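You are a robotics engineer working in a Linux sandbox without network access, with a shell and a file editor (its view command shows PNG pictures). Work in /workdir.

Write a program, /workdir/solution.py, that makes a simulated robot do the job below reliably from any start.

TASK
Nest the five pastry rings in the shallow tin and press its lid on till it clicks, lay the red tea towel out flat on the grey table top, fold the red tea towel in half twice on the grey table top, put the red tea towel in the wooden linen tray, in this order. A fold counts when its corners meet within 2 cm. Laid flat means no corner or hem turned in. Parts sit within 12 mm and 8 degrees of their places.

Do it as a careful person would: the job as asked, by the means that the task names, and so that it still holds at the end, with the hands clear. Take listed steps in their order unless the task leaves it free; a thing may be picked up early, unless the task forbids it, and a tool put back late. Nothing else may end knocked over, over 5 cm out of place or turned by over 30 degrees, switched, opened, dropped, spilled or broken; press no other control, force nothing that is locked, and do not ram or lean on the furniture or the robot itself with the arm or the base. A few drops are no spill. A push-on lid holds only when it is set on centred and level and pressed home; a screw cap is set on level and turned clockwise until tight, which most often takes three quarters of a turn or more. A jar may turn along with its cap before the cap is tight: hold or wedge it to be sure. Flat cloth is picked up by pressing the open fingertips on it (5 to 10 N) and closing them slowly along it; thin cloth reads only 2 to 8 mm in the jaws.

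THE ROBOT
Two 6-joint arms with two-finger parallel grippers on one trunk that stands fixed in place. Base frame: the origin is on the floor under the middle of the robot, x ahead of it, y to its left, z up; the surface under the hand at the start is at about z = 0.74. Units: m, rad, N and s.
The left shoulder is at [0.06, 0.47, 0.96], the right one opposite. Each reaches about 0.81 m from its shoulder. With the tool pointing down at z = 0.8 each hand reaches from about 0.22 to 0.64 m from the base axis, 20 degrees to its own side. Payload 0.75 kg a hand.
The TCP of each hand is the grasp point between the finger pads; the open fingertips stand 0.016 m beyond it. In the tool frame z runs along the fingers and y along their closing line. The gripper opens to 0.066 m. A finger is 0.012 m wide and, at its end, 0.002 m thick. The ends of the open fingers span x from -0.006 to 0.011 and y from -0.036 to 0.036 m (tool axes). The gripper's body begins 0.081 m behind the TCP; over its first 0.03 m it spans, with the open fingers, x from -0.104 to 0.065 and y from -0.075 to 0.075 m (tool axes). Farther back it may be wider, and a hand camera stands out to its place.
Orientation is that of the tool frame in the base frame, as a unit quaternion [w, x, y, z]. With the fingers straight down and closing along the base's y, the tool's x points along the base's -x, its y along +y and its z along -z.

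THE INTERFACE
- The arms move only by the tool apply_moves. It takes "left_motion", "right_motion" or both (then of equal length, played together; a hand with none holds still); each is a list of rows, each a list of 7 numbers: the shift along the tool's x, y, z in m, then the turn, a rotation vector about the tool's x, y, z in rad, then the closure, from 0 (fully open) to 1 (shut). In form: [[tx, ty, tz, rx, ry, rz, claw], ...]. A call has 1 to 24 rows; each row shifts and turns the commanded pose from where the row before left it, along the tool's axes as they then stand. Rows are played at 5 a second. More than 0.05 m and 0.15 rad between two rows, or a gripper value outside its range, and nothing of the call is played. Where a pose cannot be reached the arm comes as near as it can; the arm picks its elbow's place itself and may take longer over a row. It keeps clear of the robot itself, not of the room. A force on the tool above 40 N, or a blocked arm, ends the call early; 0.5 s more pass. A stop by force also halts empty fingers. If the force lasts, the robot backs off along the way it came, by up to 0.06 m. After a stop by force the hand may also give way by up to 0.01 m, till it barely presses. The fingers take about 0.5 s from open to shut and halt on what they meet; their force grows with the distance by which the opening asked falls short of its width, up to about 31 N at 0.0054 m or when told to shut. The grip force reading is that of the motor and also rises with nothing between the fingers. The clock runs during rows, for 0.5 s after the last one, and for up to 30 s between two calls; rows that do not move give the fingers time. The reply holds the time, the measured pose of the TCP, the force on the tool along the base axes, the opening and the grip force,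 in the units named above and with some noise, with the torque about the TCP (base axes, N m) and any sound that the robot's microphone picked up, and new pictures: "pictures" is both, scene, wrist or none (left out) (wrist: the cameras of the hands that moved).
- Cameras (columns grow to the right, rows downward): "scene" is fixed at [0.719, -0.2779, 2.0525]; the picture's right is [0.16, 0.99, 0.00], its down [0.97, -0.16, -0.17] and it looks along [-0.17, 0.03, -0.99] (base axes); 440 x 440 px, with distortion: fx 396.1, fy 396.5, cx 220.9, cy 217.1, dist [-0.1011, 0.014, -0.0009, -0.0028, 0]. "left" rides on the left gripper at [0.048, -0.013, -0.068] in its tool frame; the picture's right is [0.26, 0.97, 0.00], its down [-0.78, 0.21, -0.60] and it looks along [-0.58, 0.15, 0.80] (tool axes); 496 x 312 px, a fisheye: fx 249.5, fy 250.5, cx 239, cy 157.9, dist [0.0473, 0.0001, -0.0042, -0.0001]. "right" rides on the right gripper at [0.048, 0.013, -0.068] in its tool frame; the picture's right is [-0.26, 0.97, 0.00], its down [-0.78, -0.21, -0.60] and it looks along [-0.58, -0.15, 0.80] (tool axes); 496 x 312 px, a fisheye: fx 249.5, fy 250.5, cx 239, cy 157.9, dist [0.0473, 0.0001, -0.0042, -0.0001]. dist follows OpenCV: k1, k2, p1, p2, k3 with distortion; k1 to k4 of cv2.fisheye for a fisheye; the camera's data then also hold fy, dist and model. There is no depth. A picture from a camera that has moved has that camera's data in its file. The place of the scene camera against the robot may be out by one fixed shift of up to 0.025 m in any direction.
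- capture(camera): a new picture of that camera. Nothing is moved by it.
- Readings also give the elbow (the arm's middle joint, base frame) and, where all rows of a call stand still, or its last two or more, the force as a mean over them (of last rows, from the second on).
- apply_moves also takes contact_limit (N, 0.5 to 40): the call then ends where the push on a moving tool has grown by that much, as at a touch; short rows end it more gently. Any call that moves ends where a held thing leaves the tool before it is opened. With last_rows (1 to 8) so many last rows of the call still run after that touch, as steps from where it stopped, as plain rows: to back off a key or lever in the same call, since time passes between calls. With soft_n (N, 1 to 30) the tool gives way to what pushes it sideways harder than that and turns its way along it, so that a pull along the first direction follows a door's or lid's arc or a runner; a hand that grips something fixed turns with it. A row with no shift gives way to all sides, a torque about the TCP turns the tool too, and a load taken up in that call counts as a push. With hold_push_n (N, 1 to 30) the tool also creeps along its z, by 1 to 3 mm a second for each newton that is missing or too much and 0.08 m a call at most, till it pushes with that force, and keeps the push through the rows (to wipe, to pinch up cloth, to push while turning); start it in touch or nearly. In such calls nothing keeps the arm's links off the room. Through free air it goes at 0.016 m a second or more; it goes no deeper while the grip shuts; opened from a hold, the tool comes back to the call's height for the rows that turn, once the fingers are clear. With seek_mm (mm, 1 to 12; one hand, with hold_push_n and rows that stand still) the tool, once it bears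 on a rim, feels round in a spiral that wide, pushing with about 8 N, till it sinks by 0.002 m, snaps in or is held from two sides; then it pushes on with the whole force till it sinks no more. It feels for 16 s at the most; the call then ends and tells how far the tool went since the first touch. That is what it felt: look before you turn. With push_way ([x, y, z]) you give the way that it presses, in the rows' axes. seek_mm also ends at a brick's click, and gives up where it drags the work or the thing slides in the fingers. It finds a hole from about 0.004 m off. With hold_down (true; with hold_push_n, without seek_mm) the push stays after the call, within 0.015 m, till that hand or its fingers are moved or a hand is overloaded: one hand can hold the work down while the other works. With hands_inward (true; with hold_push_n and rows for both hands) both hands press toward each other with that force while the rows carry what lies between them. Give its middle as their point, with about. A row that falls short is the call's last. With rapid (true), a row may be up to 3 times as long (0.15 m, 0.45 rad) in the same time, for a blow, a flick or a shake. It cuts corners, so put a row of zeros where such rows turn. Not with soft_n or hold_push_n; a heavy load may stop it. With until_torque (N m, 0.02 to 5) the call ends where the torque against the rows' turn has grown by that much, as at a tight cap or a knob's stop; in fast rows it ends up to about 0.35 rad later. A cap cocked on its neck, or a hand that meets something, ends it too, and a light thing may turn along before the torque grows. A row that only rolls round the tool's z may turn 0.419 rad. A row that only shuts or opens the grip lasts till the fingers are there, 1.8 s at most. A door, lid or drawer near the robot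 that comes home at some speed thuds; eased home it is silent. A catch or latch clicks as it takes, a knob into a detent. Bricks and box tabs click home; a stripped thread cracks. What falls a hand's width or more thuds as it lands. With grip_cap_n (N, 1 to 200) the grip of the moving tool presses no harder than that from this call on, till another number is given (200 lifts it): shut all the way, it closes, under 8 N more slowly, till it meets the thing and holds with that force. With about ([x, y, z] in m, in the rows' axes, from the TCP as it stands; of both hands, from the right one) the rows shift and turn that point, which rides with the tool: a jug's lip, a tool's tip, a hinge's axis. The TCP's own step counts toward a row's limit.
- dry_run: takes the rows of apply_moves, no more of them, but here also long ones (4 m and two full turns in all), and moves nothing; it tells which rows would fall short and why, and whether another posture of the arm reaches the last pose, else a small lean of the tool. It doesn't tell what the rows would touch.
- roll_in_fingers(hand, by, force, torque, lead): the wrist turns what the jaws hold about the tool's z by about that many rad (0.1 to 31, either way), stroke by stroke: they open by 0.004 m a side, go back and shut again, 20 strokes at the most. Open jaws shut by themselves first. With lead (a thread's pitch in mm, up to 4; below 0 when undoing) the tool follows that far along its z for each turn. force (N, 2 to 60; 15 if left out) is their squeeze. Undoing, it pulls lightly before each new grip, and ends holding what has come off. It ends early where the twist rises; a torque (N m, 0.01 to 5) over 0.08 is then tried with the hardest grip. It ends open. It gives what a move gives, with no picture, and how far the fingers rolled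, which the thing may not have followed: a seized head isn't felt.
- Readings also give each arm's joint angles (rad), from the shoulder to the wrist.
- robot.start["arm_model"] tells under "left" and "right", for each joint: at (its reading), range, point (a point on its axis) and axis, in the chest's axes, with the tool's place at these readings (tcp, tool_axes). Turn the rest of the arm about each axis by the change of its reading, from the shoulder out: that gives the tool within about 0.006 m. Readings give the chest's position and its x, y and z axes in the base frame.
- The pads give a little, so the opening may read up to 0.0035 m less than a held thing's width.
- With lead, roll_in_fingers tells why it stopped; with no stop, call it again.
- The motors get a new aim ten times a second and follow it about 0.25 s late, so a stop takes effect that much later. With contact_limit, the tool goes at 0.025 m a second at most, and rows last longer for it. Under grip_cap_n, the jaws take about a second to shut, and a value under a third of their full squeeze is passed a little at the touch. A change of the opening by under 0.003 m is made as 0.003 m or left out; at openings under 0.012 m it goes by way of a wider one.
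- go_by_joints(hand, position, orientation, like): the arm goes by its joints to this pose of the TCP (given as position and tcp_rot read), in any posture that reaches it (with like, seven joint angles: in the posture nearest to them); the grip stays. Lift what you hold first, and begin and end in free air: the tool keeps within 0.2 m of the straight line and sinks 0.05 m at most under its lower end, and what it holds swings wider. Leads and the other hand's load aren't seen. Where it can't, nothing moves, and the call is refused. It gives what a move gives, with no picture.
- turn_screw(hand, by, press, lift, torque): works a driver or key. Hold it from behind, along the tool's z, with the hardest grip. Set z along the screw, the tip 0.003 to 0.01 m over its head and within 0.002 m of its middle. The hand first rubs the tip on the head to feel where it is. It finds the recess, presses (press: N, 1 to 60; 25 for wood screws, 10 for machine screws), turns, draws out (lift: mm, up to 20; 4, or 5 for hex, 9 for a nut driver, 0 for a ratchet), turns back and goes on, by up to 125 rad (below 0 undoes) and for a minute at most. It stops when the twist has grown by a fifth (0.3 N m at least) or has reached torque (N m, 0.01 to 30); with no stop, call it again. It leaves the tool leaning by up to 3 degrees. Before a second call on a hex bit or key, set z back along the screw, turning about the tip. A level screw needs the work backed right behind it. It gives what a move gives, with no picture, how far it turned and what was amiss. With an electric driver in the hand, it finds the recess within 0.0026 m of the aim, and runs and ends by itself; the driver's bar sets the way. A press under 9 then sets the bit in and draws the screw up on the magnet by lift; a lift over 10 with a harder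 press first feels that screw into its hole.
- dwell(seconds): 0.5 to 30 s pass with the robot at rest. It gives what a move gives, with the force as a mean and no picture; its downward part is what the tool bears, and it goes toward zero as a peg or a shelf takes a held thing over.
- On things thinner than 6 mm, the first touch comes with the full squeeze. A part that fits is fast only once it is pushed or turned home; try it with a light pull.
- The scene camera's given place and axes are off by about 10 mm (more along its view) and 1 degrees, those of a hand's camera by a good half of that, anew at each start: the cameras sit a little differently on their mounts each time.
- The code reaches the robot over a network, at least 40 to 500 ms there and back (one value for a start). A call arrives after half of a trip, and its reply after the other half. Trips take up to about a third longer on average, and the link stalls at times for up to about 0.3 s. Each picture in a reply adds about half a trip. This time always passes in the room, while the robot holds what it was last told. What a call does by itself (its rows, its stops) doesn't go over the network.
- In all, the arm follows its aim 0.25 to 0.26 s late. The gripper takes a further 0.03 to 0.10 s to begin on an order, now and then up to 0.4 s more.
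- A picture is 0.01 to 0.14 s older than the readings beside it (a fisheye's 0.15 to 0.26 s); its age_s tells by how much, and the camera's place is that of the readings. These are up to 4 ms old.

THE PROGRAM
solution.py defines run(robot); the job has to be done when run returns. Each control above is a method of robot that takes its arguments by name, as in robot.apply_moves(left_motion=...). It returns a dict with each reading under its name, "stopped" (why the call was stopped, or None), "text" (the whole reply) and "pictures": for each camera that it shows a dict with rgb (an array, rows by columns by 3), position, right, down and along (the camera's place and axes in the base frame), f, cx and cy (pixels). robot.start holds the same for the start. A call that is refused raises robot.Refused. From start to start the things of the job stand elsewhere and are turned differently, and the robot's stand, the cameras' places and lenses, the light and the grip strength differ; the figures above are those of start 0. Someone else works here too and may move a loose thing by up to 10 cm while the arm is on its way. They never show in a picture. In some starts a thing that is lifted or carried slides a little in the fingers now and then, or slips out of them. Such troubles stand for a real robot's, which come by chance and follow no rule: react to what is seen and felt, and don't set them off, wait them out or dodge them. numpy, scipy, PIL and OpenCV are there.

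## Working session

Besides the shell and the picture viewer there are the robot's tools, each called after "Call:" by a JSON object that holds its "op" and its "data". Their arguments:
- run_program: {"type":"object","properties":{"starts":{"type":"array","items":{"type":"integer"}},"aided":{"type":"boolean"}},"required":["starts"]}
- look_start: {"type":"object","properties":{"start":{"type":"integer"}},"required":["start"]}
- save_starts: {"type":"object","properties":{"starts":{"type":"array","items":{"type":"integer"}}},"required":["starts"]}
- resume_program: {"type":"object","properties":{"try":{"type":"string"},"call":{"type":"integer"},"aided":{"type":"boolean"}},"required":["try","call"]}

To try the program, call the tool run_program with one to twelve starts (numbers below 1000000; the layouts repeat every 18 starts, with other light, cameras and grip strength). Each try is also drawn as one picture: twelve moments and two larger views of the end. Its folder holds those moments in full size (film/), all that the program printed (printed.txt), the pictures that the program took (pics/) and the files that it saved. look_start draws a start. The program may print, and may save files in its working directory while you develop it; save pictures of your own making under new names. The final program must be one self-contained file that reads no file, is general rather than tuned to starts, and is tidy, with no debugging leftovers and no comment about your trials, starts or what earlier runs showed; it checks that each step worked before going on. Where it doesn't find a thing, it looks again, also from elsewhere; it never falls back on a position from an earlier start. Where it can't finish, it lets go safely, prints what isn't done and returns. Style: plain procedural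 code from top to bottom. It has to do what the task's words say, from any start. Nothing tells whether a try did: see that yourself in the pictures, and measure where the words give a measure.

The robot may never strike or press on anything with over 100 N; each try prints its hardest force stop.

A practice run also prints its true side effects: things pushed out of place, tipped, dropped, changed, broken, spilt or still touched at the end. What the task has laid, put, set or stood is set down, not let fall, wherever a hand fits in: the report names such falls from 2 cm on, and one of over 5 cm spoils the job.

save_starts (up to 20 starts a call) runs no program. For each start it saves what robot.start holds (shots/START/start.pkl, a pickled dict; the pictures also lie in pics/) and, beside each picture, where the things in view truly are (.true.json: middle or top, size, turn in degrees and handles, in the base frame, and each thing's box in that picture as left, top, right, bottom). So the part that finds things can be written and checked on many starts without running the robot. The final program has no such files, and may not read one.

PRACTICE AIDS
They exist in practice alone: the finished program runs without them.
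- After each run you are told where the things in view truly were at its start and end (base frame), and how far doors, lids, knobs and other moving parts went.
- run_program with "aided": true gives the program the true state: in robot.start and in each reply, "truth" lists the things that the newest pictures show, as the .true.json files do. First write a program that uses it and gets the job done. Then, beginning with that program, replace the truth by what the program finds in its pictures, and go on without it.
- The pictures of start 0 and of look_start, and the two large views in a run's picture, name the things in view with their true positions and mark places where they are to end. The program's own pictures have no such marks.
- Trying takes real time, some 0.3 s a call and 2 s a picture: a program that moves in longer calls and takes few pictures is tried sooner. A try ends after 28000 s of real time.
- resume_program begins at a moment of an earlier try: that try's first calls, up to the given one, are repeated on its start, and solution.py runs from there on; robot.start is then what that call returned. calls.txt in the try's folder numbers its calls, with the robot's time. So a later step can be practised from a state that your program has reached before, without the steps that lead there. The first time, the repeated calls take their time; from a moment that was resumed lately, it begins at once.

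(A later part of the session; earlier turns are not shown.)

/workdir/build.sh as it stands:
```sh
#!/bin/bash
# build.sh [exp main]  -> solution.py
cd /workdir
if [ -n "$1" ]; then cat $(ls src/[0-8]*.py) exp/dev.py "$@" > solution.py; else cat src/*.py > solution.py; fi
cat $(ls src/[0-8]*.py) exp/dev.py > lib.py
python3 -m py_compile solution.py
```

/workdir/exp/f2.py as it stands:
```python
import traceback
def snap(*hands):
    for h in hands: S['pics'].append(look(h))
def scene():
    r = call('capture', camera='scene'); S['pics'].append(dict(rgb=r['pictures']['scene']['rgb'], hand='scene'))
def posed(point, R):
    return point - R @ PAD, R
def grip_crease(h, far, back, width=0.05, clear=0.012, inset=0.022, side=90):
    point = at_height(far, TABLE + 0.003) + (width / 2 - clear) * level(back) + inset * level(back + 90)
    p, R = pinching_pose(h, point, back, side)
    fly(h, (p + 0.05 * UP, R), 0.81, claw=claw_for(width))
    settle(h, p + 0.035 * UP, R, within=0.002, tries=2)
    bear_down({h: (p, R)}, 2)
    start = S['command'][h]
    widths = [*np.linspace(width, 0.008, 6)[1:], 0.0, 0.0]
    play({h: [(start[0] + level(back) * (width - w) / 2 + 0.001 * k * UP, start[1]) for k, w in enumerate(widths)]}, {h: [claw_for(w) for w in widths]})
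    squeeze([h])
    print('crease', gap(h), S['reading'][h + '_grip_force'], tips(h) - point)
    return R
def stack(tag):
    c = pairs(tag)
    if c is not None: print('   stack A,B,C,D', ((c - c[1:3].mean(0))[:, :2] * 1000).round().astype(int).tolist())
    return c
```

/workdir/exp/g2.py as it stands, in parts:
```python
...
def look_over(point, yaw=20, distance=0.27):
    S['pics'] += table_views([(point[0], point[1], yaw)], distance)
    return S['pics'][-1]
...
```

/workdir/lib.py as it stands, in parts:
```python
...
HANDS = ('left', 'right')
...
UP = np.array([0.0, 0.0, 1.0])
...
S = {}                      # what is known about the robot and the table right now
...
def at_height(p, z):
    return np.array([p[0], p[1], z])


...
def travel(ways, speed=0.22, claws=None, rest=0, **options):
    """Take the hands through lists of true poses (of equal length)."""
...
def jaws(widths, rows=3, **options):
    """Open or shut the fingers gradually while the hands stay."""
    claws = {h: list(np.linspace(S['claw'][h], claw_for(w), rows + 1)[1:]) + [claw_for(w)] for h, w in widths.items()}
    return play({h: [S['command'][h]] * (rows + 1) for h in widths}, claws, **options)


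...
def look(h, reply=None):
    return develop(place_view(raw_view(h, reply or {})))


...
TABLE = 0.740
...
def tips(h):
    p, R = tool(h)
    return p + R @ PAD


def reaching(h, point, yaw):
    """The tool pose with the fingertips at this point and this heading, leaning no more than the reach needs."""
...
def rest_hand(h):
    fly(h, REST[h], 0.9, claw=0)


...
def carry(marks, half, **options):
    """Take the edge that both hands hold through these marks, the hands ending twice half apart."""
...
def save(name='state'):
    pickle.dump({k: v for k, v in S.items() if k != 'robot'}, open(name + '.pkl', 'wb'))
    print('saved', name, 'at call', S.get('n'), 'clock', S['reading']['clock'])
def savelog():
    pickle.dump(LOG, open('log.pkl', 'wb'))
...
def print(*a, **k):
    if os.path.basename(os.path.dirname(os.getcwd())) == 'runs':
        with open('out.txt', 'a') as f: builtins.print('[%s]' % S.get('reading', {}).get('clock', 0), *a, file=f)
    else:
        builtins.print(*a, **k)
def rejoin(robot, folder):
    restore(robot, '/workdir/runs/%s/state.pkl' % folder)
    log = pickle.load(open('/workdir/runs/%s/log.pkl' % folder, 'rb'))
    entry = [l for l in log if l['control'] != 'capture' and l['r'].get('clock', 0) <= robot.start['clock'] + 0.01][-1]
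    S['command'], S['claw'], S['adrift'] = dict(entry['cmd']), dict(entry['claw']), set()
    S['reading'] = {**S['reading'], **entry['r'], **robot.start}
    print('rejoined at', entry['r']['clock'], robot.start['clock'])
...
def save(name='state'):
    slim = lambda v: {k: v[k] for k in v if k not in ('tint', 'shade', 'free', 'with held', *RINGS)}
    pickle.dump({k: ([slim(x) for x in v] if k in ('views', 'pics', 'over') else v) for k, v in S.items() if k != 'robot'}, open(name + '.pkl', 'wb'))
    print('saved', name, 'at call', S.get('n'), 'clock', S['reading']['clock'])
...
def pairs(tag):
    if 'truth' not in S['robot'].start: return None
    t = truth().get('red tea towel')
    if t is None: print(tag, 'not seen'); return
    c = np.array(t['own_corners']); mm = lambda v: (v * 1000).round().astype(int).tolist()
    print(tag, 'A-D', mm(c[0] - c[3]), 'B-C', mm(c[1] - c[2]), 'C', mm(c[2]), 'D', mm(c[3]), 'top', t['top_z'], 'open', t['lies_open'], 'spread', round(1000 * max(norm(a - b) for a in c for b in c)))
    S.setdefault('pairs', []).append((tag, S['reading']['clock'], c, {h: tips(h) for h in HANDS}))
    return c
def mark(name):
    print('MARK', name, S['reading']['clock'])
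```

```bash
cd /workdir && cat src/70_cloth.py
```

```text
# ---------------------------------------------------------------- seeing the towel

TOWEL = np.array([0.51, 0.35])
CLOTH_TOP = TABLE + 0.003


def cloth_pixels(view, points, step):
    """For points of a level plane: whether this picture shows them, and whether it shows the towel there."""
    uv = project(view, points)
    t, light = sample(view['tint'], uv), np.exp(sample(view['shade'], uv)[..., 1]) - 25
    redness = cv2.GaussianBlur(t[..., 0] + 0.6 * t[..., 1], (0, 0), 0.0008 / step)
    seen = sample(view['free'], uv) > 0.99
    red = cv2.morphologyEx(((redness > 0.33) & seen & (t[..., 1] > -0.45)).astype(np.uint8), cv2.MORPH_OPEN, disc(1))
    near = seen & (cv2.dilate(red, disc(int(0.022 / step))) > 0)
    grey = near & (np.abs(redness) < 0.04)
    table = np.percentile(light[grey], 60) if grey.any() else 0
    pale = near & (redness > 0.05) & (t[..., 1] > -0.17) & (light > 1.06 * table)
    cloth = cv2.morphologyEx(((red > 0) | pale).astype(np.uint8), cv2.MORPH_CLOSE, disc(int(0.004 / step)))
    cloth = cv2.morphologyEx(ndimage.binary_fill_holes(cloth).astype(np.uint8), cv2.MORPH_OPEN, disc(int(0.002 / step)))
    dark = cv2.dilate(((light < 0.45 * table) & (cloth == 0)).astype(np.uint8), disc(2))
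    return seen & (dark == 0), cloth


def chart(views, low, high, z=CLOTH_TOP, step=0.001):
    """A map of a level plane: 1 on the towel, 0 off it and 0.5 where no picture tells."""
    points = plane(low, high, z, step)
    total, weights = 0.5e-9, 1e-9
    for view in views:
        seen, cloth = cloth_pixels(view, points, step)
        ray = view['place'] - points
        weight = seen * (ray[..., 2] / norm(ray) ** 3) ** 2
        total, weights = total + weight * cloth, weights + weight
    return dict(points=points, step=step, cloth=(total / weights).astype(np.float32))


def on_chart(plan, points):
    return sample(plan['cloth'], ((points[..., :2] - plan['points'][0, 0, :2]) / plan['step'])[..., ::-1], 0.5)


def find_corner(plan, guess, inward, radius=0.04):
    """The towel's corner near this place that opens about this way: its tip, its middle heading and a score."""
    plan = dict(plan, cloth=cv2.GaussianBlur(plan['cloth'], (0, 0), 0.0015 / plan['step']))
    along = np.arange(0.004, 0.05, 0.003)[:, None]

    def score(tip, first, last):
        total = 0
        for way, side in ((first, 90), (last, -90)):
            hem = tip[..., None, :] + along * level(way)
            for offset in (0.003, 0.012, -0.003, -0.012):
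                total = total + np.sign(offset) * on_chart(plan, hem + offset * level(way + side)).mean(-1) / 4
        return total

    tips = plane(guess - radius, guess + radius, plan['points'][0, 0, 2], 0.003).reshape(-1, 3)
    ways = inward + np.arange(-48, 49, 8)
    scores = np.array([score(tips, way - 45, way + 45) for way in ways])
    i, j = np.unravel_index(scores.argmax(), scores.shape)
    start = np.r_[1000 * tips[j, :2], ways[i] - 45, ways[i] + 45]
    fit = minimize(lambda x: 2e-4 * (x[3] - x[2] - 90) ** 2 - score(at_height(x / 1000, 0), x[2], x[3]), start,
                   method='Nelder-Mead', options=dict(initial_simplex=np.r_[[start], start + 3 * np.eye(4)], xatol=0.1))
    corner = at_height(fit.x / 1000, tips[0, 2]), fit.x[2:].mean(), -fit.fun
    keep_chart(plan, [corner])
    return corner


def towel_outline(plan):
    """The points of the largest patch of towel on a map."""
    labels, count = ndimage.label(plan['cloth'] > 0.6)
    sizes = np.bincount(labels.ravel())[1:]
    if not count or sizes.max() * plan['step'] ** 2 < 0.01:
        raise Trouble('the towel was not found')
    return plan['points'][labels == 1 + sizes.argmax()]


def outermost(points, way):
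    return points[np.argmax(points @ level(way))]


def find_back(views):
    """How far ahead the table top is clear: up to the first shadow and edge that run across it."""
    points = plane((0.66, -0.32), (0.86, 0.04), TABLE, 0.002)
    shade = mosaic(views, points, lambda view: view['shade'][..., 2])
    edges = np.median(np.abs(shade[4:] - shade[:-4]) * (shade[4:] * shade[:-4] > 0), axis=1)
    return points[2 + np.argmax(np.r_[edges[:-1] > 0.045, True]), 0, 0] + 0.018


# ---------------------------------------------------------------- handling cloth

PAD = np.array([PAD_X, 0.0, TIP])       # the middle between the fingertips, in the tool's axes
REST = {'left': (np.array([0.30, 0.24, 0.97]), hand_axes(-40)), 'right': (np.array([0.30, -0.40, 0.97]), hand_axes(20))}


def tips(h):
    p, R = tool(h)
    return p + R @ PAD


def reaching(h, point, yaw):
    """The tool pose with the fingertips at this point and this heading, leaning no more than the reach needs."""
    outward, best = level(heading(point - shoulder(h))), (-np.inf, None)
    near = norm((point - shoulder(h))[:2]) < 0.6 and point[0] < 0.3
    for tilt in np.radians(np.arange(0, 112, 2)):
        z = np.sin(tilt) * (level(180) if near and point[2] < 0.9 else outward) - np.cos(tilt) * UP
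        y = unit(np.cross(level(yaw), z))
        R = np.array([np.cross(y, z), y, z]).T
        best = max(best, (slack(h, point - R @ PAD, R), (point - R @ PAD, R)), key=lambda choice: choice[0])
        if best[0] > 0.1:
            break
    return best[1]


def rest_hand(h):
    fly(h, REST[h], 0.9, claw=0)


def overhead_pose(h, point, distance, yaw):
    """A pose from which the hand's camera sees a point as nearly from straight above as the arm allows."""
    choices = []
    for turn in (0, -20, 20, -40, 40):
        for tilt in range(-25, 41, 5):
            R = hand_axes(yaw + turn, tilt)
            choices.append((abs(turn) / 40 + (tilt + 25) / 20, (viewing(h, point, R, distance), R), []))
    return handiest(h, choices)


def look_from(poses):
    reply = fly_both(poses, 0.83, claw=0, rest=2, pictures='wrist')
    return {h: look(h, reply) for h in poses}


def corner_in(view, guess, inward, z=CLOTH_TOP):
    S['charted'] = view
    return find_corner(chart([view], guess - 0.11, guess + 0.11, z), guess, inward)


def see_corners(guesses):
    """Each hand looks closely at a corner, given as (place, heading inward, heading of the hand)."""
    views = look_from({h: overhead_pose(h, place + 0.02 * level(inward), 0.19, yaw)
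                       for h, (place, inward, yaw) in guesses.items()})
    S.setdefault('pics', []).extend(views.values())
    return {h: corner_in(views[h], place, inward, place[2]) for h, (place, inward, _) in guesses.items()}


def bear_down(poses, force):
    """Lower the aims below these poses until each tool bears so many newtons more than in free air.
    The soft joints would let the fingertips slide away from the shoulder, so the aims also come in."""
    aims, lowering = {h: p.copy() for h, (p, R) in poses.items()}, list(poses)
    for _ in range(10):
        travel({h: [(aims[h], poses[h][1])] for h in lowering}, speed=0.07)
        for h in list(lowering):
            missing = min(force + 3.5 - S['reading'][h + '_contact_force'][2], 8)
            outward = at_height(aims[h] - shoulder(h), 0)
            if missing < 1.5 or h in S['adrift']:
                lowering.remove(h)
            else:
                astray = at_height(tips(h) - poses[h][0] - poses[h][1] @ PAD, 0)
                aims[h] = aims[h] - 0.6 * astray - missing * (0.0006 * unit(outward) + (0.0002 + 0.003 * outward @ outward) * UP)
        if not lowering:
            break
    return aims


def slide(strokes, force=5):
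    """Press the shut fingertips on the cloth and draw it along the table, each hand from a start to an end."""
    ways = {h: [reaching(h, start + t * (end - start), 0) for t in (0.0, 0.5, 1.0)] for h, (start, end) in strokes.items()}
    fly_both({h: (way[0][0] + 0.03 * UP, way[0][1]) for h, way in ways.items()}, 0.81, claw=1)
    aims = bear_down({h: way[0] for h, way in ways.items()}, force)
    travel({h: [(p + aims[h] - way[0][0], R) for p, R in way[1:]] for h, way in ways.items()}, speed=0.08)
    travel({h: [(tool(h)[0] + 0.04 * UP, tool(h)[1])] for h in ways})


def work_jaws(hands, widths):
    """Take the fingers through these openings, one a row. The hands stir a little so that no row waits."""
    stirs = [0.001 * (k % 2) * UP for k in range(len(widths))][::-1]
    play({h: [(S['command'][h][0] + stir, S['command'][h][1]) for stir in stirs] for h in hands},
         {h: [claw_for(w) for w in widths] for h in hands})


def squeeze(hands):
    """Fingers that halt early on cloth are opened a little and shut again until they hold it firmly."""
    for _ in range(3):
        weak = [h for h in hands if S['reading'][h + '_grip_force'] < 14]
        if not weak:
            break
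        work_jaws(weak, [max(0.0035, *(gap(h) + 0.0005 for h in weak))] * 2)
        work_jaws(weak, [0.0] * 2)


def has_cloth(h):
    return 0.0008 < gap(h) < 0.012


def pinching_pose(h, point, inward, side):
    """The fingertips round this point, closing along a heading; the hand leans along the ridge if it has to."""
    choices = []
    for tilt in range(-40, 41, 5):
        R = hand_axes(inward + side, tilt)
        choices.append((abs(tilt) / 20, (point - R @ PAD, R), [point - R @ PAD - 0.012 * UP]))
    return handiest(h, choices)


def fingertips(h, inward):
    """The ends of the outer and the inner finger."""
    across = tool(h)[1][:, 1] * np.sign(tool(h)[1][:, 1] @ inward) * (gap(h) / 2 + 0.001)
    return tips(h) - across, tips(h) + across


def rocked(pose, inward, angle):
    """A pose turned about its fingertips; a positive angle lowers the outer finger."""
    R = rot(angle * np.cross(inward, UP)) @ pose[1]
    return pose[0] + (pose[1] - R) @ PAD, R


def set_fingers(poses, inward, width, force):
    """Press the open fingertips down so that both bear. Returns by how much the inner one stands higher."""
    def rock(angles):
        play({h: [rocked(S['command'][h], inward[h], angle)] for h, angle in angles.items()})
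        return {h: np.array(fingertips(h, inward[h]))[:, 2] for h in poses}

    fly_both({h: (p + 0.04 * UP, R) for h, (p, R) in poses.items()}, 0.81, claw=claw_for(width))
    settle_both({h: (p + 0.02 * UP, R) for h, (p, R) in poses.items()})
    bear_down(poses, force)
    on_outer = rock({h: 0.06 for h in poses})
    heights = rock({h: -0.12 for h in poses})
    steps = {h: heights[h][1] - on_outer[h][0] for h in poses}
    for _ in range(4):
        misses = {h: (steps[h] + 0.0002 + heights[h][0] - heights[h][1]) / (width + 0.002) for h in poses}
        if max(np.abs(list(misses.values()))) < 0.005:
            break
        heights = rock(misses)
    print('steps', {h: round(1000 * v, 1) for h, v in steps.items()}, 'off', [((tips(h) - p - R @ PAD) * 1000).round(1) for h, (p, R) in poses.items()])
    return steps


def pinch(poses, inward, width=0.044):
    """Press the open fingertips on the cloth, shut them along it and lift a little."""
    set_fingers(poses, inward, width, 8)
    work_jaws(poses, [*np.linspace(width, 0.012, 9)[1:], 0.0, 0.0, 0.0])
    squeeze(poses)
    travel({h: [(at_height(p, tool(h)[0][2] + 0.02), R)] for h, (p, R) in poses.items()}, speed=0.08)
    print('pinched', [(h, gap(h), S['reading'][h + '_grip_force']) for h in poses])


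def scrape(poses, inward, width):
    """Pinch up all layers at an edge: the inner finger pins them, the outer one pushes their hems along the table."""
    steps = set_fingers(poses, inward, width, 7)
    pins = {h: fingertips(h, inward[h])[1] for h in poses}
    floor = {h: fingertips(h, inward[h])[0][2] for h in poses}
    start, lead = dict(S['command']), {h: 0.002 * inward[h] for h in poses}
    widths = np.linspace(width, 0.008, 10)
    for first in range(1, 10, 3):
        paths = {}
        for h in poses:
            step = np.clip(steps[h], 0.0, 0.005)
            paths[h] = [rocked((start[h][0] + lead[h] + inward[h] * (width - w) / 2, start[h][1]), inward[h],
                               step / (max(w, 0.016) + 0.002) - step / (width + 0.002)) for w in widths[first:first + 3]]
            paths[h].append((paths[h][-1][0] - 0.001 * UP, paths[h][-1][1]))
        play(paths, {h: [claw_for(w) for w in widths[first - 1:first + 3]] for h in poses})
        if S['adrift']:
            break
        for h in poses:
            outer, inner = fingertips(h, inward[h])
            lead[h] = lead[h] + 0.7 * ((pins[h] - inner) @ inward[h]) * inward[h]
            print(' scrape', h, gap(h), 'pin moved %.1f' % ((inner - pins[h]) @ inward[h] * 1000), 'up %.1f %.1f' % (1000 * (outer[2] - floor[h]), 1000 * (inner - pins[h])[2]), S['reading'][h + '_contact_force'][2])
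            S['pics'].append(look(h))
    work_jaws(poses, [0.0, 0.0])
    squeeze(poses)
    travel({h: [(tips(h) + 0.025 * UP - R @ PAD, R)] for h, (p, R) in poses.items()}, speed=0.08)
    print('scraped', [(h, gap(h), S['reading'][h + '_grip_force']) for h in poses])


def holding_poses(marks, half):
    """Poses of both hands that hold an edge, for marks (x, y, z and the heading across the edge) of its middle."""
    poses = {h: [reaching(h, np.array(middle) + half * level(ahead + 90 * SIDE[h]), ahead + S['facing'][h])
                 for *middle, ahead in marks] for h in HANDS}
    return poses


def carry(marks, half, **options):
    """Take the edge that both hands hold through these marks, the hands ending twice half apart."""
    across = tips('left') - tips('right')
    marks = np.array([[*(tips('left') + tips('right')) / 2, heading(across) - 90], *marks])
    dense = np.concatenate([np.linspace(a, b, int(max(norm(b[:3] - a[:3]) / 0.04, abs(b[3] - a[3]) / 15)) + 2)[1:]
                            for a, b in zip(marks, marks[1:])])
    reply = travel(holding_poses(dense, half), **{'speed': 0.2, **options})
    if not all(has_cloth(h) for h in HANDS):
        raise Trouble('the towel slipped out of the fingers')
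    return reply


def sweep(marks, half):
    """Take the held edge through these marks quickly, one a row."""
    paths = {}
    for h, poses in holding_poses(marks, half).items():
        q = [read_joints(h)] + [joints_for(h, *pose) for pose in poses]
        paths[h] = [forward(h, b + friction_lead(h, b, (b - a) / 0.01)) for a, b in zip(q, q[1:])]
    play(paths, rapid=True)


def release(hands=HANDS):
    jaws({h: 0.05 for h in hands}, rows=3)
    travel({h: [(tool(h)[0] + 0.08 * UP, tool(h)[1])] for h in hands}, speed=0.12)
```

```bash
cd /workdir && cat src/80_towel.py exp/qf.py exp/e56.py
```

```text
# ---------------------------------------------------------------- spreading, folding and putting away the towel

HALF_GRIP = 0.148           # half the distance of the hands that hold a short edge by its corners
TAIL = np.array([0.025, 0.027])     # how far within its place a pinched corner is let go, along and across


def table_views(places, distance=0.33):
    return [look_from({'right': overhead_pose('right', at_height(place, TABLE), distance, yaw)})['right']
            for *place, yaw in places]


def find_tray():
    for shift in (0.0, 0.06):
        views = table_views([(0.42, -0.58, 0), (0.52 - shift, -0.42 - shift, 10), (0.33 + shift, -0.36 - shift, 10)])
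        tray = find_slab(TRAY, views, (0.1, -0.9), (0.8, -0.05))
        if tray:
            print('tray', tray[:2])
            return tray
    raise Trouble('the linen tray was not found')


def draw_tray(tray, distance):
    """Draw the tray so far to the left (or, below 0, to the right) with the fingertips inside its leading wall."""
    middle, yaw, _ = tray
    way = level(yaw + 90) * np.sign(level(yaw + 90)[1] * distance)
    start = at_height(middle + (TRAY[1] / 2 - 0.025) * way, TABLE + 0.017)
    end = start + 0.017 * way + [0, distance, 0]
    first, last = (reaching('right', point, 0) for point in (start, end))
    fly('right', first, 0.84, claw=1)
    travel({'right': [reaching('right', start + 0.017 * way, 0), last]}, speed=0.06)
    travel({'right': [(last[0] - 0.008 * way, last[1]), (last[0] - 0.008 * way + 0.07 * UP, last[1])]}, speed=0.1)


def clear_lane():
    """Choose where the towel is to lie, beside the board, and draw the tray out of the way."""
    left = min(*slab_corners(S['board'])[:, 1], S['things']['tin'][0][1] - 0.036, 0.11)
    S['lane'] = left - 0.018 - TOWEL[1] / 2
    S['tray home'] = tray = find_tray()
    for _ in range(3):
        overlap = slab_corners(tray)[:, 1].max() - (S['lane'] - TOWEL[1] / 2 - 0.02)
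        print('lane', S['lane'], 'overlap', overlap)
        if overlap < 0:
            return
        draw_tray(tray, -overlap - 0.012)
        tray = find_tray()
    raise Trouble('the tray would not move aside')


def survey_lane():
    y = S['lane']
    views = table_views([(0.32, y + 0.08, 10), (0.62, y + 0.1, 30), (0.64, y - 0.1, 10), (0.36, y - 0.08, 0)], 0.3)
    S['charted'] = views
    return views, chart(views, (0.16, y - 0.3), (0.84, y + 0.26), step=0.002)


def pinch_corners(corners):
    """Pinch up the two near corners of the towel, each across its diagonal."""
    S['facing'] = {'left': 45, 'right': -45}
    for _ in range(6):
        found = see_corners({h: (corners[h], -45 * SIDE[h], 0) for h in HANDS if not has_cloth(h)})
        print('corners', {h: (tip[:2], round(way), round(score, 2)) for h, (tip, way, score) in found.items()})
        corners.update({h: tip for h, (tip, _, _) in found.items()})
        too_near = {h: tip + 0.05 * level(way) for h, (tip, way, _) in found.items() if tip[0] < 0.218}
        if too_near:
            slide({h: (start, start + [0.24 - corners[h][0], 0, 0]) for h, start in too_near.items()})
            continue
        pinch({h: pinching_pose(h, tip + 0.029 * level(way), way, 90 * SIDE[h]) for h, (tip, way, _) in found.items()},
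              {h: level(way) for h, (_, way, _) in found.items()})
        if all(has_cloth(h) for h in HANDS):
            return
    raise Trouble('a corner of the towel could not be pinched up')


def draw_out_corners(corners):
    """Draw the two near corners of the crumpled towel apart so that they lie flat."""
    for h in ('right', 'left'):
        tip, inward, _ = see_corners({h: (corners[h], -45 * SIDE[h], 0)})[h]
        corners[h] = np.array([0.226, S['lane'] + 0.155 * SIDE[h], CLOTH_TOP])
        slide({h: (tip + 0.022 * level(inward), corners[h] + 0.022 * level(inward))})
        if h == 'right':
            move(h, *overhead_pose(h, corners[h], 0.19, 0))


def swing_out(near):
    """Swing the hanging towel away from the robot, and draw it back until it lies flat with its near edge here."""
    y, far = S['lane'], near + 0.40
    while slack('left', *reaching('left', np.array([far, y + HALF_GRIP, TABLE + 0.51]), 45)) < 0.03:
        far -= 0.005
    carry([(0.32, y, TABLE + 0.15, 0), (far - 0.27, y, TABLE + 0.51, 0)], HALF_GRIP, rest=8)
    stroke = [(0.18, 0.51), (0.09, 0.51), (0.005, 0.51), (0.0, 0.51), (0.005, 0.48), (0.025, 0.41), (0.065, 0.34), (0.115, 0.28)]
    sweep([(far - back, y, TABLE + z, 0) for back, z in stroke], HALF_GRIP)
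    towel_truth('swung far %.3f' % far)
    carry([(near + 0.13, y, TABLE + 0.13, 0), (near + 0.045, y, TABLE + 0.05, 0), (near + 0.03, y, TABLE + 0.03, 0),
           (near + 0.04, y, TABLE + 0.02, 0)], HALF_GRIP, speed=0.12)
    release()


def smooth_near_corners(near):
    """Stroke the near corners outward to take out what the pinch has left."""
    found = see_corners({h: (np.array([near, S['lane'] + 0.165 * SIDE[h], CLOTH_TOP]), -45 * SIDE[h], 0) for h in HANDS})
    spare = np.clip(TOWEL[1] - norm(found['left'][0] - found['right'][0]), 0, 0.04)
    towel_truth('spare %.3f' % spare)
    if spare > 0.008:
        starts = {h: tip + 0.025 * level(way) for h, (tip, way, _) in found.items()}
        slide({h: (start, start + [0, (spare / 2 + 0.006) * SIDE[h], 0]) for h, start in starts.items()}, force=4)


def measure_flat(plan):
    """The four corners of the towel, from the near left one round, and whether it lies flat between them."""
    outline = towel_outline(plan)
    found = [find_corner(plan, outermost(outline, way + 180), way, 0.03) for way in (-45, 45, 135, -135)]
    corners = np.array([tip for tip, _, _ in found])
    sides = norm(corners - np.roll(corners, -1, axis=0))
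    filled = [on_chart(plan, tip + np.array([[0.007], [0.012]]) * level(way)).min() for tip, way, _ in found]
    area = len(outline) * plan['step'] ** 2 / TOWEL.prod()
    print('flat?', corners[:, :2].round(3).tolist(), 'sides', sides.round(3), 'filled', np.round(filled, 2), 'area %.2f' % area, 'scores', np.round([f[2] for f in found], 2))
    return corners, bool(np.all(sides > TOWEL[[1, 0, 1, 0]] - 0.025) and min(filled) > 0.4 and area > 0.94)


def spread_towel():
    """Lay the towel out flat. Returns its corners."""
    views, plan = survey_lane()
    near = np.clip(find_back(views) - TOWEL[0] - 0.035, 0.225, 0.25)
    for _ in range(3):
        outline = towel_outline(plan)
        corners = {h: outermost(outline, 135 * SIDE[h]) for h in HANDS}
        if norm(corners['left'] - corners['right']) < 0.28:
            draw_out_corners(corners)
        pinch_corners(corners)
        swing_out(near)
        smooth_near_corners(near)
        rest_hand('left')
        _, plan = survey_lane()
        towel_truth('flat near %.3f' % near)
        corners, flat = measure_flat(plan)
        if flat:
            return corners
    raise Trouble('the towel would not lie flat')


def lay_on_corners(targets):
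    """Set the pinched corners down on these corners, and let go."""
    goals = {h: reaching(h, at_height(tip, TABLE + 0.027) + [TAIL[0], -TAIL[1] * SIDE[h], 0], S['facing'][h])
             for h, tip in targets.items()}
    travel({h: [(p + [0.008, 0, 0.025], R), (p, R)] for h, (p, R) in goals.items()}, speed=0.08, rest=1)
    pairs('over')
    release()


def first_fold(corners):
    """Hang the towel by its near corners, lay its lower half out away from the robot and bring the upper half back."""
    pinch_corners({'left': corners[0], 'right': corners[1]})
    x, y = 0.26, S['lane']
    carry([(0.36, y, TABLE + 0.2, 0), (0.36, y, TABLE + 0.5, 0), (x + 0.01, y, TABLE + 0.5, 0), (x, y, TABLE + 0.49, 0)],
          HALF_GRIP, rest=10)
    pairs('hang')
    stroke = [(0.02, 0.486), (0.05, 0.47), (0.08, 0.445), (0.12, 0.408), (0.16, 0.366), (0.2, 0.325), (0.24, 0.285),
              (0.27, 0.255), (0.285, 0.245), (0.29, 0.24)]
    sweep([(x + ahead, y, TABLE + z, 0) for ahead, z in stroke], HALF_GRIP)
    reply = carry([(x + 0.22, y, TABLE + 0.21, 0), (x + 0.15, y, TABLE + 0.15, 0), (x + 0.09, y, TABLE + 0.1, 0)],
                  HALF_GRIP, speed=0.15, rest=2, pictures='wrist')
    below = {h: corner_in(look(h, reply), np.array([x + 0.02, y + 0.175 * SIDE[h], CLOTH_TOP]), -45 * SIDE[h]) for h in HANDS}
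    pairs('near'); print('below', below)
    lay_on_corners({h: tip for h, (tip, _, _) in below.items()})
    return {h: tip for h, (tip, _, _) in below.items()}


def second_fold(below):
    """Hang the doubled towel by its left edge, turn it to face the robot and fold it in the same way."""
    width = 0.052
    found = see_corners({'left': (below['left'] + [0.245, 0, 0.005], -135, -45), 'right': (below['left'], -45, 45)})
    print('corners 2', found)
    clear = {'left': 0.008, 'right': 0.005}
    S['facing'] = {'left': 45, 'right': 135}
    scrape({h: pinching_pose(h, at_height(tip, CLOTH_TOP) + (width / 2 - clear[h]) * level(way), way, 90) for h, (tip, way, _) in found.items()},
           {h: level(way) for h, (_, way, _) in found.items()}, width)
    pairs('scraped')
    half = norm((tips('left') - tips('right'))[:2]) / 2 + 0.003
    middle, x, y = (tips('left') + tips('right')) / 2, 0.27, S['lane']
    print('half', half)
    carry([(middle[0], middle[1] - 0.04, TABLE + 0.15, -90), (middle[0], middle[1] - 0.08, TABLE + 0.41, -85),
           (0.33, y, TABLE + 0.41, 0), (x, y, TABLE + 0.38, 0), (x, y, TABLE + 0.35, 0)], half, rest=14)
    pairs('hang')
    stroke = [(0.02, 0.34), (0.05, 0.325), (0.08, 0.30), (0.12, 0.262), (0.16, 0.22), (0.2, 0.18), (0.24, 0.14),
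              (0.265, 0.118), (0.275, 0.11)]
    sweep([(x + ahead, y, TABLE + z, 0) for ahead, z in stroke], half)
    pairs('half laid')
    reply = carry([(x + 0.19, y, TABLE + 0.13, 0), (x + 0.11, y, TABLE + 0.09, 0)], half, speed=0.15, rest=2, pictures='wrist')
    views = {h: look(h, reply) for h in HANDS}; S['pics'] += views.values()
    below = {h: corner_in(views[h], np.array([x + 0.035, y + 0.125 * SIDE[h], CLOTH_TOP]), -45 * SIDE[h], CLOTH_TOP + 0.002) for h in HANDS}
    pairs('near'); print('below', below)
    TAIL[:] = 0.03, 0.03
    lay_on_corners({h: tip for h, (tip, _, _) in below.items()})
    return {h: tip for h, (tip, _, _) in below.items()}
import traceback
def pinch_corners(corners):
    S['facing'] = {'left': 45, 'right': -45}
    depth = {'left': 0.035, 'right': 0.029}
    for _ in range(6):
        found = see_corners({h: (corners[h], -45 * SIDE[h], 0) for h in HANDS if not has_cloth(h)})
        corners.update({h: tip for h, (tip, _, _) in found.items()})
        too_near = {h: tip + 0.05 * level(way) for h, (tip, way, _) in found.items() if tip[0] < 0.218}
        if too_near:
            slide({h: (start, start + [0.24 - corners[h][0], 0, 0]) for h, start in too_near.items()})
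            continue
        pinch({h: pinching_pose(h, tip + depth[h] * level(way), way, 90 * SIDE[h]) for h, (tip, way, _) in found.items()},
              {h: level(way) for h, (_, way, _) in found.items()})
        if all(has_cloth(h) for h in HANDS):
            return
    raise Trouble('a corner of the towel could not be pinched up')
def draw_out_corners(corners):
    for h in ('right', 'left'):
        tip, inward, _ = see_corners({h: (corners[h], -45 * SIDE[h], 0)})[h]
        corners[h] = np.array([0.235, S['lane'] + 0.155 * SIDE[h], CLOTH_TOP])
        slide({h: (tip + 0.022 * level(inward), corners[h] + 0.022 * level(inward))})
        if h == 'right':
            move(h, *overhead_pose(h, corners[h], 0.19, 0))
def clear_lane():
    left = min(*slab_corners(S['board'])[:, 1], S['things']['tin'][0][1] - 0.036, 0.11)
    S['lane'] = left - 0.035 - TOWEL[1] / 2
    S['tray home'] = tray = find_tray()
    overlap = slab_corners(tray)[:, 1].max() - (S['lane'] - TOWEL[1] / 2 - 0.02)
    if overlap > 0:
        draw_tray(tray, -overlap - 0.012)
    S['tray'] = (tray[0] - [0, max(overlap + 0.012, 0) * (overlap > 0), 0], *tray[1:])
def quick_fold():
    _, plan = None, chart(table_views([(0.36, S['lane'], 0)], 0.33), (0.16, S['lane'] - 0.3), (0.7, S['lane'] + 0.26), step=0.002)
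    outline = towel_outline(plan)
    corners = {h: outermost(outline, 135 * SIDE[h]) for h in HANDS}
    draw_out_corners(corners)
    return first_fold([corners['left'], corners['right']])
def lay_on_corners(targets):
    goals = {h: reaching(h, at_height(tip, TABLE + 0.027) + [TAIL[0] + 0.008, -TAIL[1] * SIDE[h], 0], S['facing'][h])
             for h, tip in targets.items()}
    travel({h: [(p + [0.008, 0, 0.025], R), (p, R)] for h, (p, R) in goals.items()}, speed=0.08, rest=1)
    pairs('over'); snap(*HANDS)
    release()
def trial(force, width, turn):
    c = pairs('before')
    if c is None: return
    poses, inward = {}, {}
    for h, i, j in (('left', 0, 3), ('right', 1, 2)):
        s = SIDE[h]
        tip = np.array([max(c[i][0], c[j][0]), s * min(s * c[i][1], s * c[j][1]), CLOTH_TOP])
        way = {'diag': -45 * s, 'x': 0, 'y': -90 * s}[turn]
        point = tip + (0.01 + width / 2) * level(way) + {'diag': 0 * UP, 'x': np.array([0, -0.02 * s, 0]), 'y': np.array([0.02, 0, 0])}[turn]
        poses[h], inward[h] = pinching_pose(h, point, way, 90 * s), level(way)
    set_fingers(poses, inward, width, force)
    F = {h: S['reading'][h + '_contact_force'][2] for h in HANDS}
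    work_jaws(poses, [*np.linspace(width, 0.012, 12)[1:], 0.0, 0.0, 0.0])
    first = {h: (gap(h), S['reading'][h + '_grip_force']) for h in HANDS}
    squeeze(poses)
    travel({h: [(at_height(p, tool(h)[0][2] + 0.075), R)] for h, (p, R) in poses.items()}, speed=0.1)
    d = pairs('lifted'); snap(*HANDS)
    for h, i, j in (('left', 0, 3), ('right', 1, 2)):
        if d is not None:
            print('TRIAL', h, force, width, turn, 'F', F[h], 'first', first[h], 'gap', gap(h), 'top', int(d[i][2] > 0.765), 'bottom', int(d[j][2] > 0.765), 'shift', round(1000 * (norm(d[i] - tips(h)) - norm(d[j] - tips(h)))), 'was', ((c[i] - c[j]) @ inward[h] * -1000).round())
    travel({h: [(p + 0.012 * UP - 0.012 * inward[h], R)] for h, (p, R) in poses.items()}, speed=0.1)
    release()
def run(robot):
    prepare(robot); S['limit'] = 260; S['pics'] = []
    n = start_number()
    try:
        skip_rings()
        rest_hand('left')
        clear_lane()
        below = quick_fold()
        pairs('fold1'); mark('fold1')
        combos = [(f, w, t) for t in ('diag', 'x', 'y') for w in (0.064, 0.046) for f in (18, 8, 13)]
        for k in range(5):
            trial(*combos[(n * 5 + k * 7) % 18])
        print('DONE')
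    except Exception:
        print(traceback.format_exc()[-600:])
    save(); savelog()
```

```bash
cd /workdir && cat runs/082_start47/out.txt; tail -40 runs/082_start47/calls.txt
```

```text
[89.7] rejoined at 89.6 89.7
[89.7] start A-D [1, -1, 2] B-C [-2, 22, 1] C [281, -299, 741] D [297, 52, 741] top 0.766 open 0.48 spread 351
[102.9] corners 2 [0.2992 0.0493 0.743 ] -50.36810034570622 0.8670392689749392 [0.5234 0.0438 0.753 ] -134.06930647584772 0.8630834333457681
[117.0] steps {'left': np.float64(2.1), 'right': np.float64(1.3)} off [array([ 0.8, -1.1, -0. ]), array([ 0.7, -0.2, -0.9])]
[119.7]  scrape left 0.0365 pin moved -5.5 up 0.0 -0.3 11.6
[119.7]  scrape right 0.0328 pin moved -2.2 up -0.1 -0.2 13.7
[122.4]  scrape left 0.0123 pin moved -1.7 up 0.5 -0.3 14.4
[122.4]  scrape right 0.011 pin moved -3.3 up 0.4 -0.1 13.3
[128.4] scraped [('left', 0.003, 32.6), ('right', 0.0035, 33.1)]
[128.4] scraped A-D [-3, -1, -7] B-C [-3, 21, 1] C [287, -295, 741] D [327, 22, 778] top 0.804 open 0.43 spread 322
[128.4] MARK scraped 128.4
[128.4] half 0.07242829620706896 insets {'left': [np.float64(0.020606814307963118), np.float64(0.052250921376898046)], 'right': [np.float64(0.03210211164604416), np.float64(0.03165656833060751)]}
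[131.5] a move fell short: ['row 9 (row 9: the arm would meet the other arm; short by 0.024 m and 0.017 rad)']
[131.5] hang A-D [-3, -1, -7] B-C [-2, 20, 1] C [282, -251, 741] D [324, -18, 910] top 0.937 open 0.33 spread 291
[131.5] MARK hang 131.5
[138.6] half laid A-D [3, -4, -8] B-C [106, 22, 1] C [326, -212, 744] D [526, -183, 865] top 0.892 open 0.31 spread 236
[141.8] near A-D [2, -4, -7] B-C [106, 22, 0] C [325, -212, 745] D [386, -181, 858] top 0.895 open 0.23 spread 132
[144.8] over A-D [2, -3, -7] B-C [107, 22, 1] C [325, -211, 744] D [398, -160, 790] top 0.824 open 0.23 spread 109
[144.8]    stack A,B,C,D [[22, 37], [53, 11], [-53, -11], [20, 40]]
[149.2] a move fell short: ['row 7 (row 7: the arm is stretched; short by 0.007 m and 0.0 rad)']
[149.2] fold 2 A-D [7, -5, -17] B-C [107, 22, 0] C [325, -211, 744] D [355, -197, 760] top 0.795 open 0.23 spread 109
[149.2]    stack A,B,C,D [[-17, -2], [53, 11], [-53, -11], [-24, 3]]
[160.4] saved state at call 163 clock 160.4
61 115.3 s apply_moves
62 116.1 s apply_moves
63 117.0 s apply_moves
64 117.1 s capture
65 117.3 s capture
66 119.7 s apply_moves
67 119.8 s capture
68 120.0 s capture
69 122.4 s apply_moves
70 122.5 s capture
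71 122.7 s capture
72 123.8 s apply_moves
73 125.3 s apply_moves
74 126.3 s apply_moves
75 128.4 s apply_moves
76 128.5 s capture
77 128.7 s capture
78 128.8 s capture
79 131.5 s apply_moves
80 131.6 s capture
81 131.8 s capture
82 137.4 s apply_moves
83 138.6 s apply_moves
84 138.7 s capture
85 138.9 s capture
86 141.8 s apply_moves
87 142.1 s capture
88 144.8 s apply_moves
89 144.9 s capture
90 145.1 s capture
91 145.3 s capture
92 147.2 s apply_moves
93 149.2 s apply_moves
94 149.3 s capture
95 150.3 s go_by_joints
96 153.1 s apply_moves
97 154.0 s go_by_joints
98 159.6 s apply_moves
99 160.4 s apply_moves
100 160.6 s capture
```

```bash
cd /workdir && cat > exp/e60.py <<'EOF'
def lift_second():
    insets, half, x, y = S['f2']
    middle = (tips('left') + tips('right')) / 2
    S['facing']['right'] = 155
    carry([(middle[0], middle[1] - 0.01, TABLE + 0.12, -85), (middle[0] - 0.02, middle[1] - 0.05, TABLE + 0.26, -60), (0.34, y + 0.02, TABLE + 0.39, -20),
           (0.29, y, TABLE + 0.39, 0), (x, y, TABLE + 0.37, 0), (x, y, TABLE + 0.345, 0)], half, rest=10)
    pairs('hang'); scene(); mark('hang')
def lay_second():
    insets, half, x, y = S['f2']
    carry([(x + a, y, TABLE + z, 0) for a, z in ((0.04, 0.318), (0.09, 0.295), (0.14, 0.26), (0.2, 0.205), (0.26, 0.15), (0.31, 0.105))], half, speed=0.2)
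    pairs('half laid'); scene()
    S['facing']['right'] = 135
    reply = carry([(x + 0.25, y, TABLE + 0.125, 0), (x + 0.17, y, TABLE + 0.1, 0)], half, speed=0.15, rest=2, pictures='wrist')
    views = {h: look(h, reply) for h in HANDS}; S['pics'] += views.values()
    c = pairs('near')
    corner = (c[1] + c[2]) / 2
    goals = {'right': at_height(corner, TABLE + 0.03) + [insets['right'][0] + 0.01, insets['right'][1], 0]}
    goals['left'] = at_height(goals['right'], TABLE + 0.04) + [insets['left'][0] - insets['right'][0] - 0.01, 2 * half, 0]
    goals = {h: reaching(h, goals[h], S['facing'][h]) for h in HANDS}
    travel({h: [(p + [0.008, 0, 0.025], R), (p, R)] for h, (p, R) in goals.items()}, speed=0.08, rest=1)
    stack('over'); snap(*HANDS)
    jaws({'left': 0.066, 'right': 0.05}, rows=3)
    travel({h: [reaching(h, tips(h) + 0.09 * UP, S['facing'][h])] for h in HANDS}, speed=0.12)
    stack('fold 2'); rest_hand('left'); look_over(corner + [0.08, 0.1, 0], 0, 0.27); scene()
def run(robot):
    rejoin(robot, '082_start47'); S['pics'] = []; S['charts'] = []; S['limit'] = 300
    try:
        pairs('start')
        lift_second(); lay_second()
    except Exception:
        print(traceback.format_exc()[-600:])
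    save(); savelog()
EOF
./build.sh exp/f2.py exp/g2.py exp/e60.py
```

```text
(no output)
```

Call:
{"op": "resume_program", "data": {"try": "082_start47", "call": 76, "aided": true}}

```text
start 47: the program ran to its end; ended at 162 s after 21 calls; force stops 0; side effects: none; picture: runs/083_start47/film.png
truly, at the start (base frame, m): shallow tin middle [0.332, 0.1, 0.759], turned 13.0 degrees; purple pastry ring middle [0.261, 0.174, 0.767], turned -63.0 degrees; blue pastry ring middle [0.249, 0.092, 0.767], turned -169.0 degrees; green pastry ring middle [0.375, 0.183, 0.767], turned -49.0 degrees; yellow pastry ring middle [0.377, 0.275, 0.762], turned -71.0 degrees; red pastry ring middle [0.484, 0.217, 0.767], turned 163.0 degrees; deep tin lid middle [0.629, 0.218, 0.771], turned -122.0 degrees; red tea towel middle [0.437, -0.121, 0.757], its own corners [[0.315, -0.047, 0.77], [0.35, -0.241, 0.741], [0.578, -0.209, 0.755], [0.561, -0.054, 0.741]], 25% lying open; grey table top top [0.598, -0.123, 0.74], turned -90.0 degrees; linen tray top [0.441, -0.479, 0.746], turned -88.0 degrees; pastry board middle [0.363, 0.165, 0.746], turned -92.0 degrees; wooden linen tray middle [0.441, -0.479, 0.757], turned -88.0 degrees; wooden coaster middle [0.583, 0.167, 0.744], turned -92.0 degrees
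truly, at the end (base frame, m): shallow tin middle [0.332, 0.1, 0.759], turned 13.0 degrees; purple pastry ring middle [0.261, 0.174, 0.767], turned -63.0 degrees; blue pastry ring middle [0.249, 0.092, 0.767], turned -169.0 degrees; green pastry ring middle [0.375, 0.183, 0.767], turned -49.0 degrees; yellow pastry ring middle [0.377, 0.275, 0.762], turned -71.0 degrees; red pastry ring middle [0.484, 0.217, 0.767], turned 163.0 degrees; deep tin lid middle [0.629, 0.218, 0.771], turned -122.0 degrees; red tea towel middle [0.406, -0.107, 0.748], its own corners [[0.365, -0.209, 0.742], [0.413, -0.161, 0.741], [0.309, -0.229, 0.744], [0.361, -0.199, 0.749]], 26% lying open; grey table top top [0.598, -0.123, 0.74], turned -90.0 degrees; linen tray top [0.441, -0.479, 0.746], turned -88.0 degrees; pastry board middle [0.363, 0.165, 0.746], turned -92.0 degrees; wooden coaster middle [0.583, 0.167, 0.744], turned -92.0 degrees; blue washing tub middle [0.651, 0.38, 0.772], turned -91.0 degrees; wooden linen tray middle [0.441, -0.479, 0.757], turned -88.0 degrees
```

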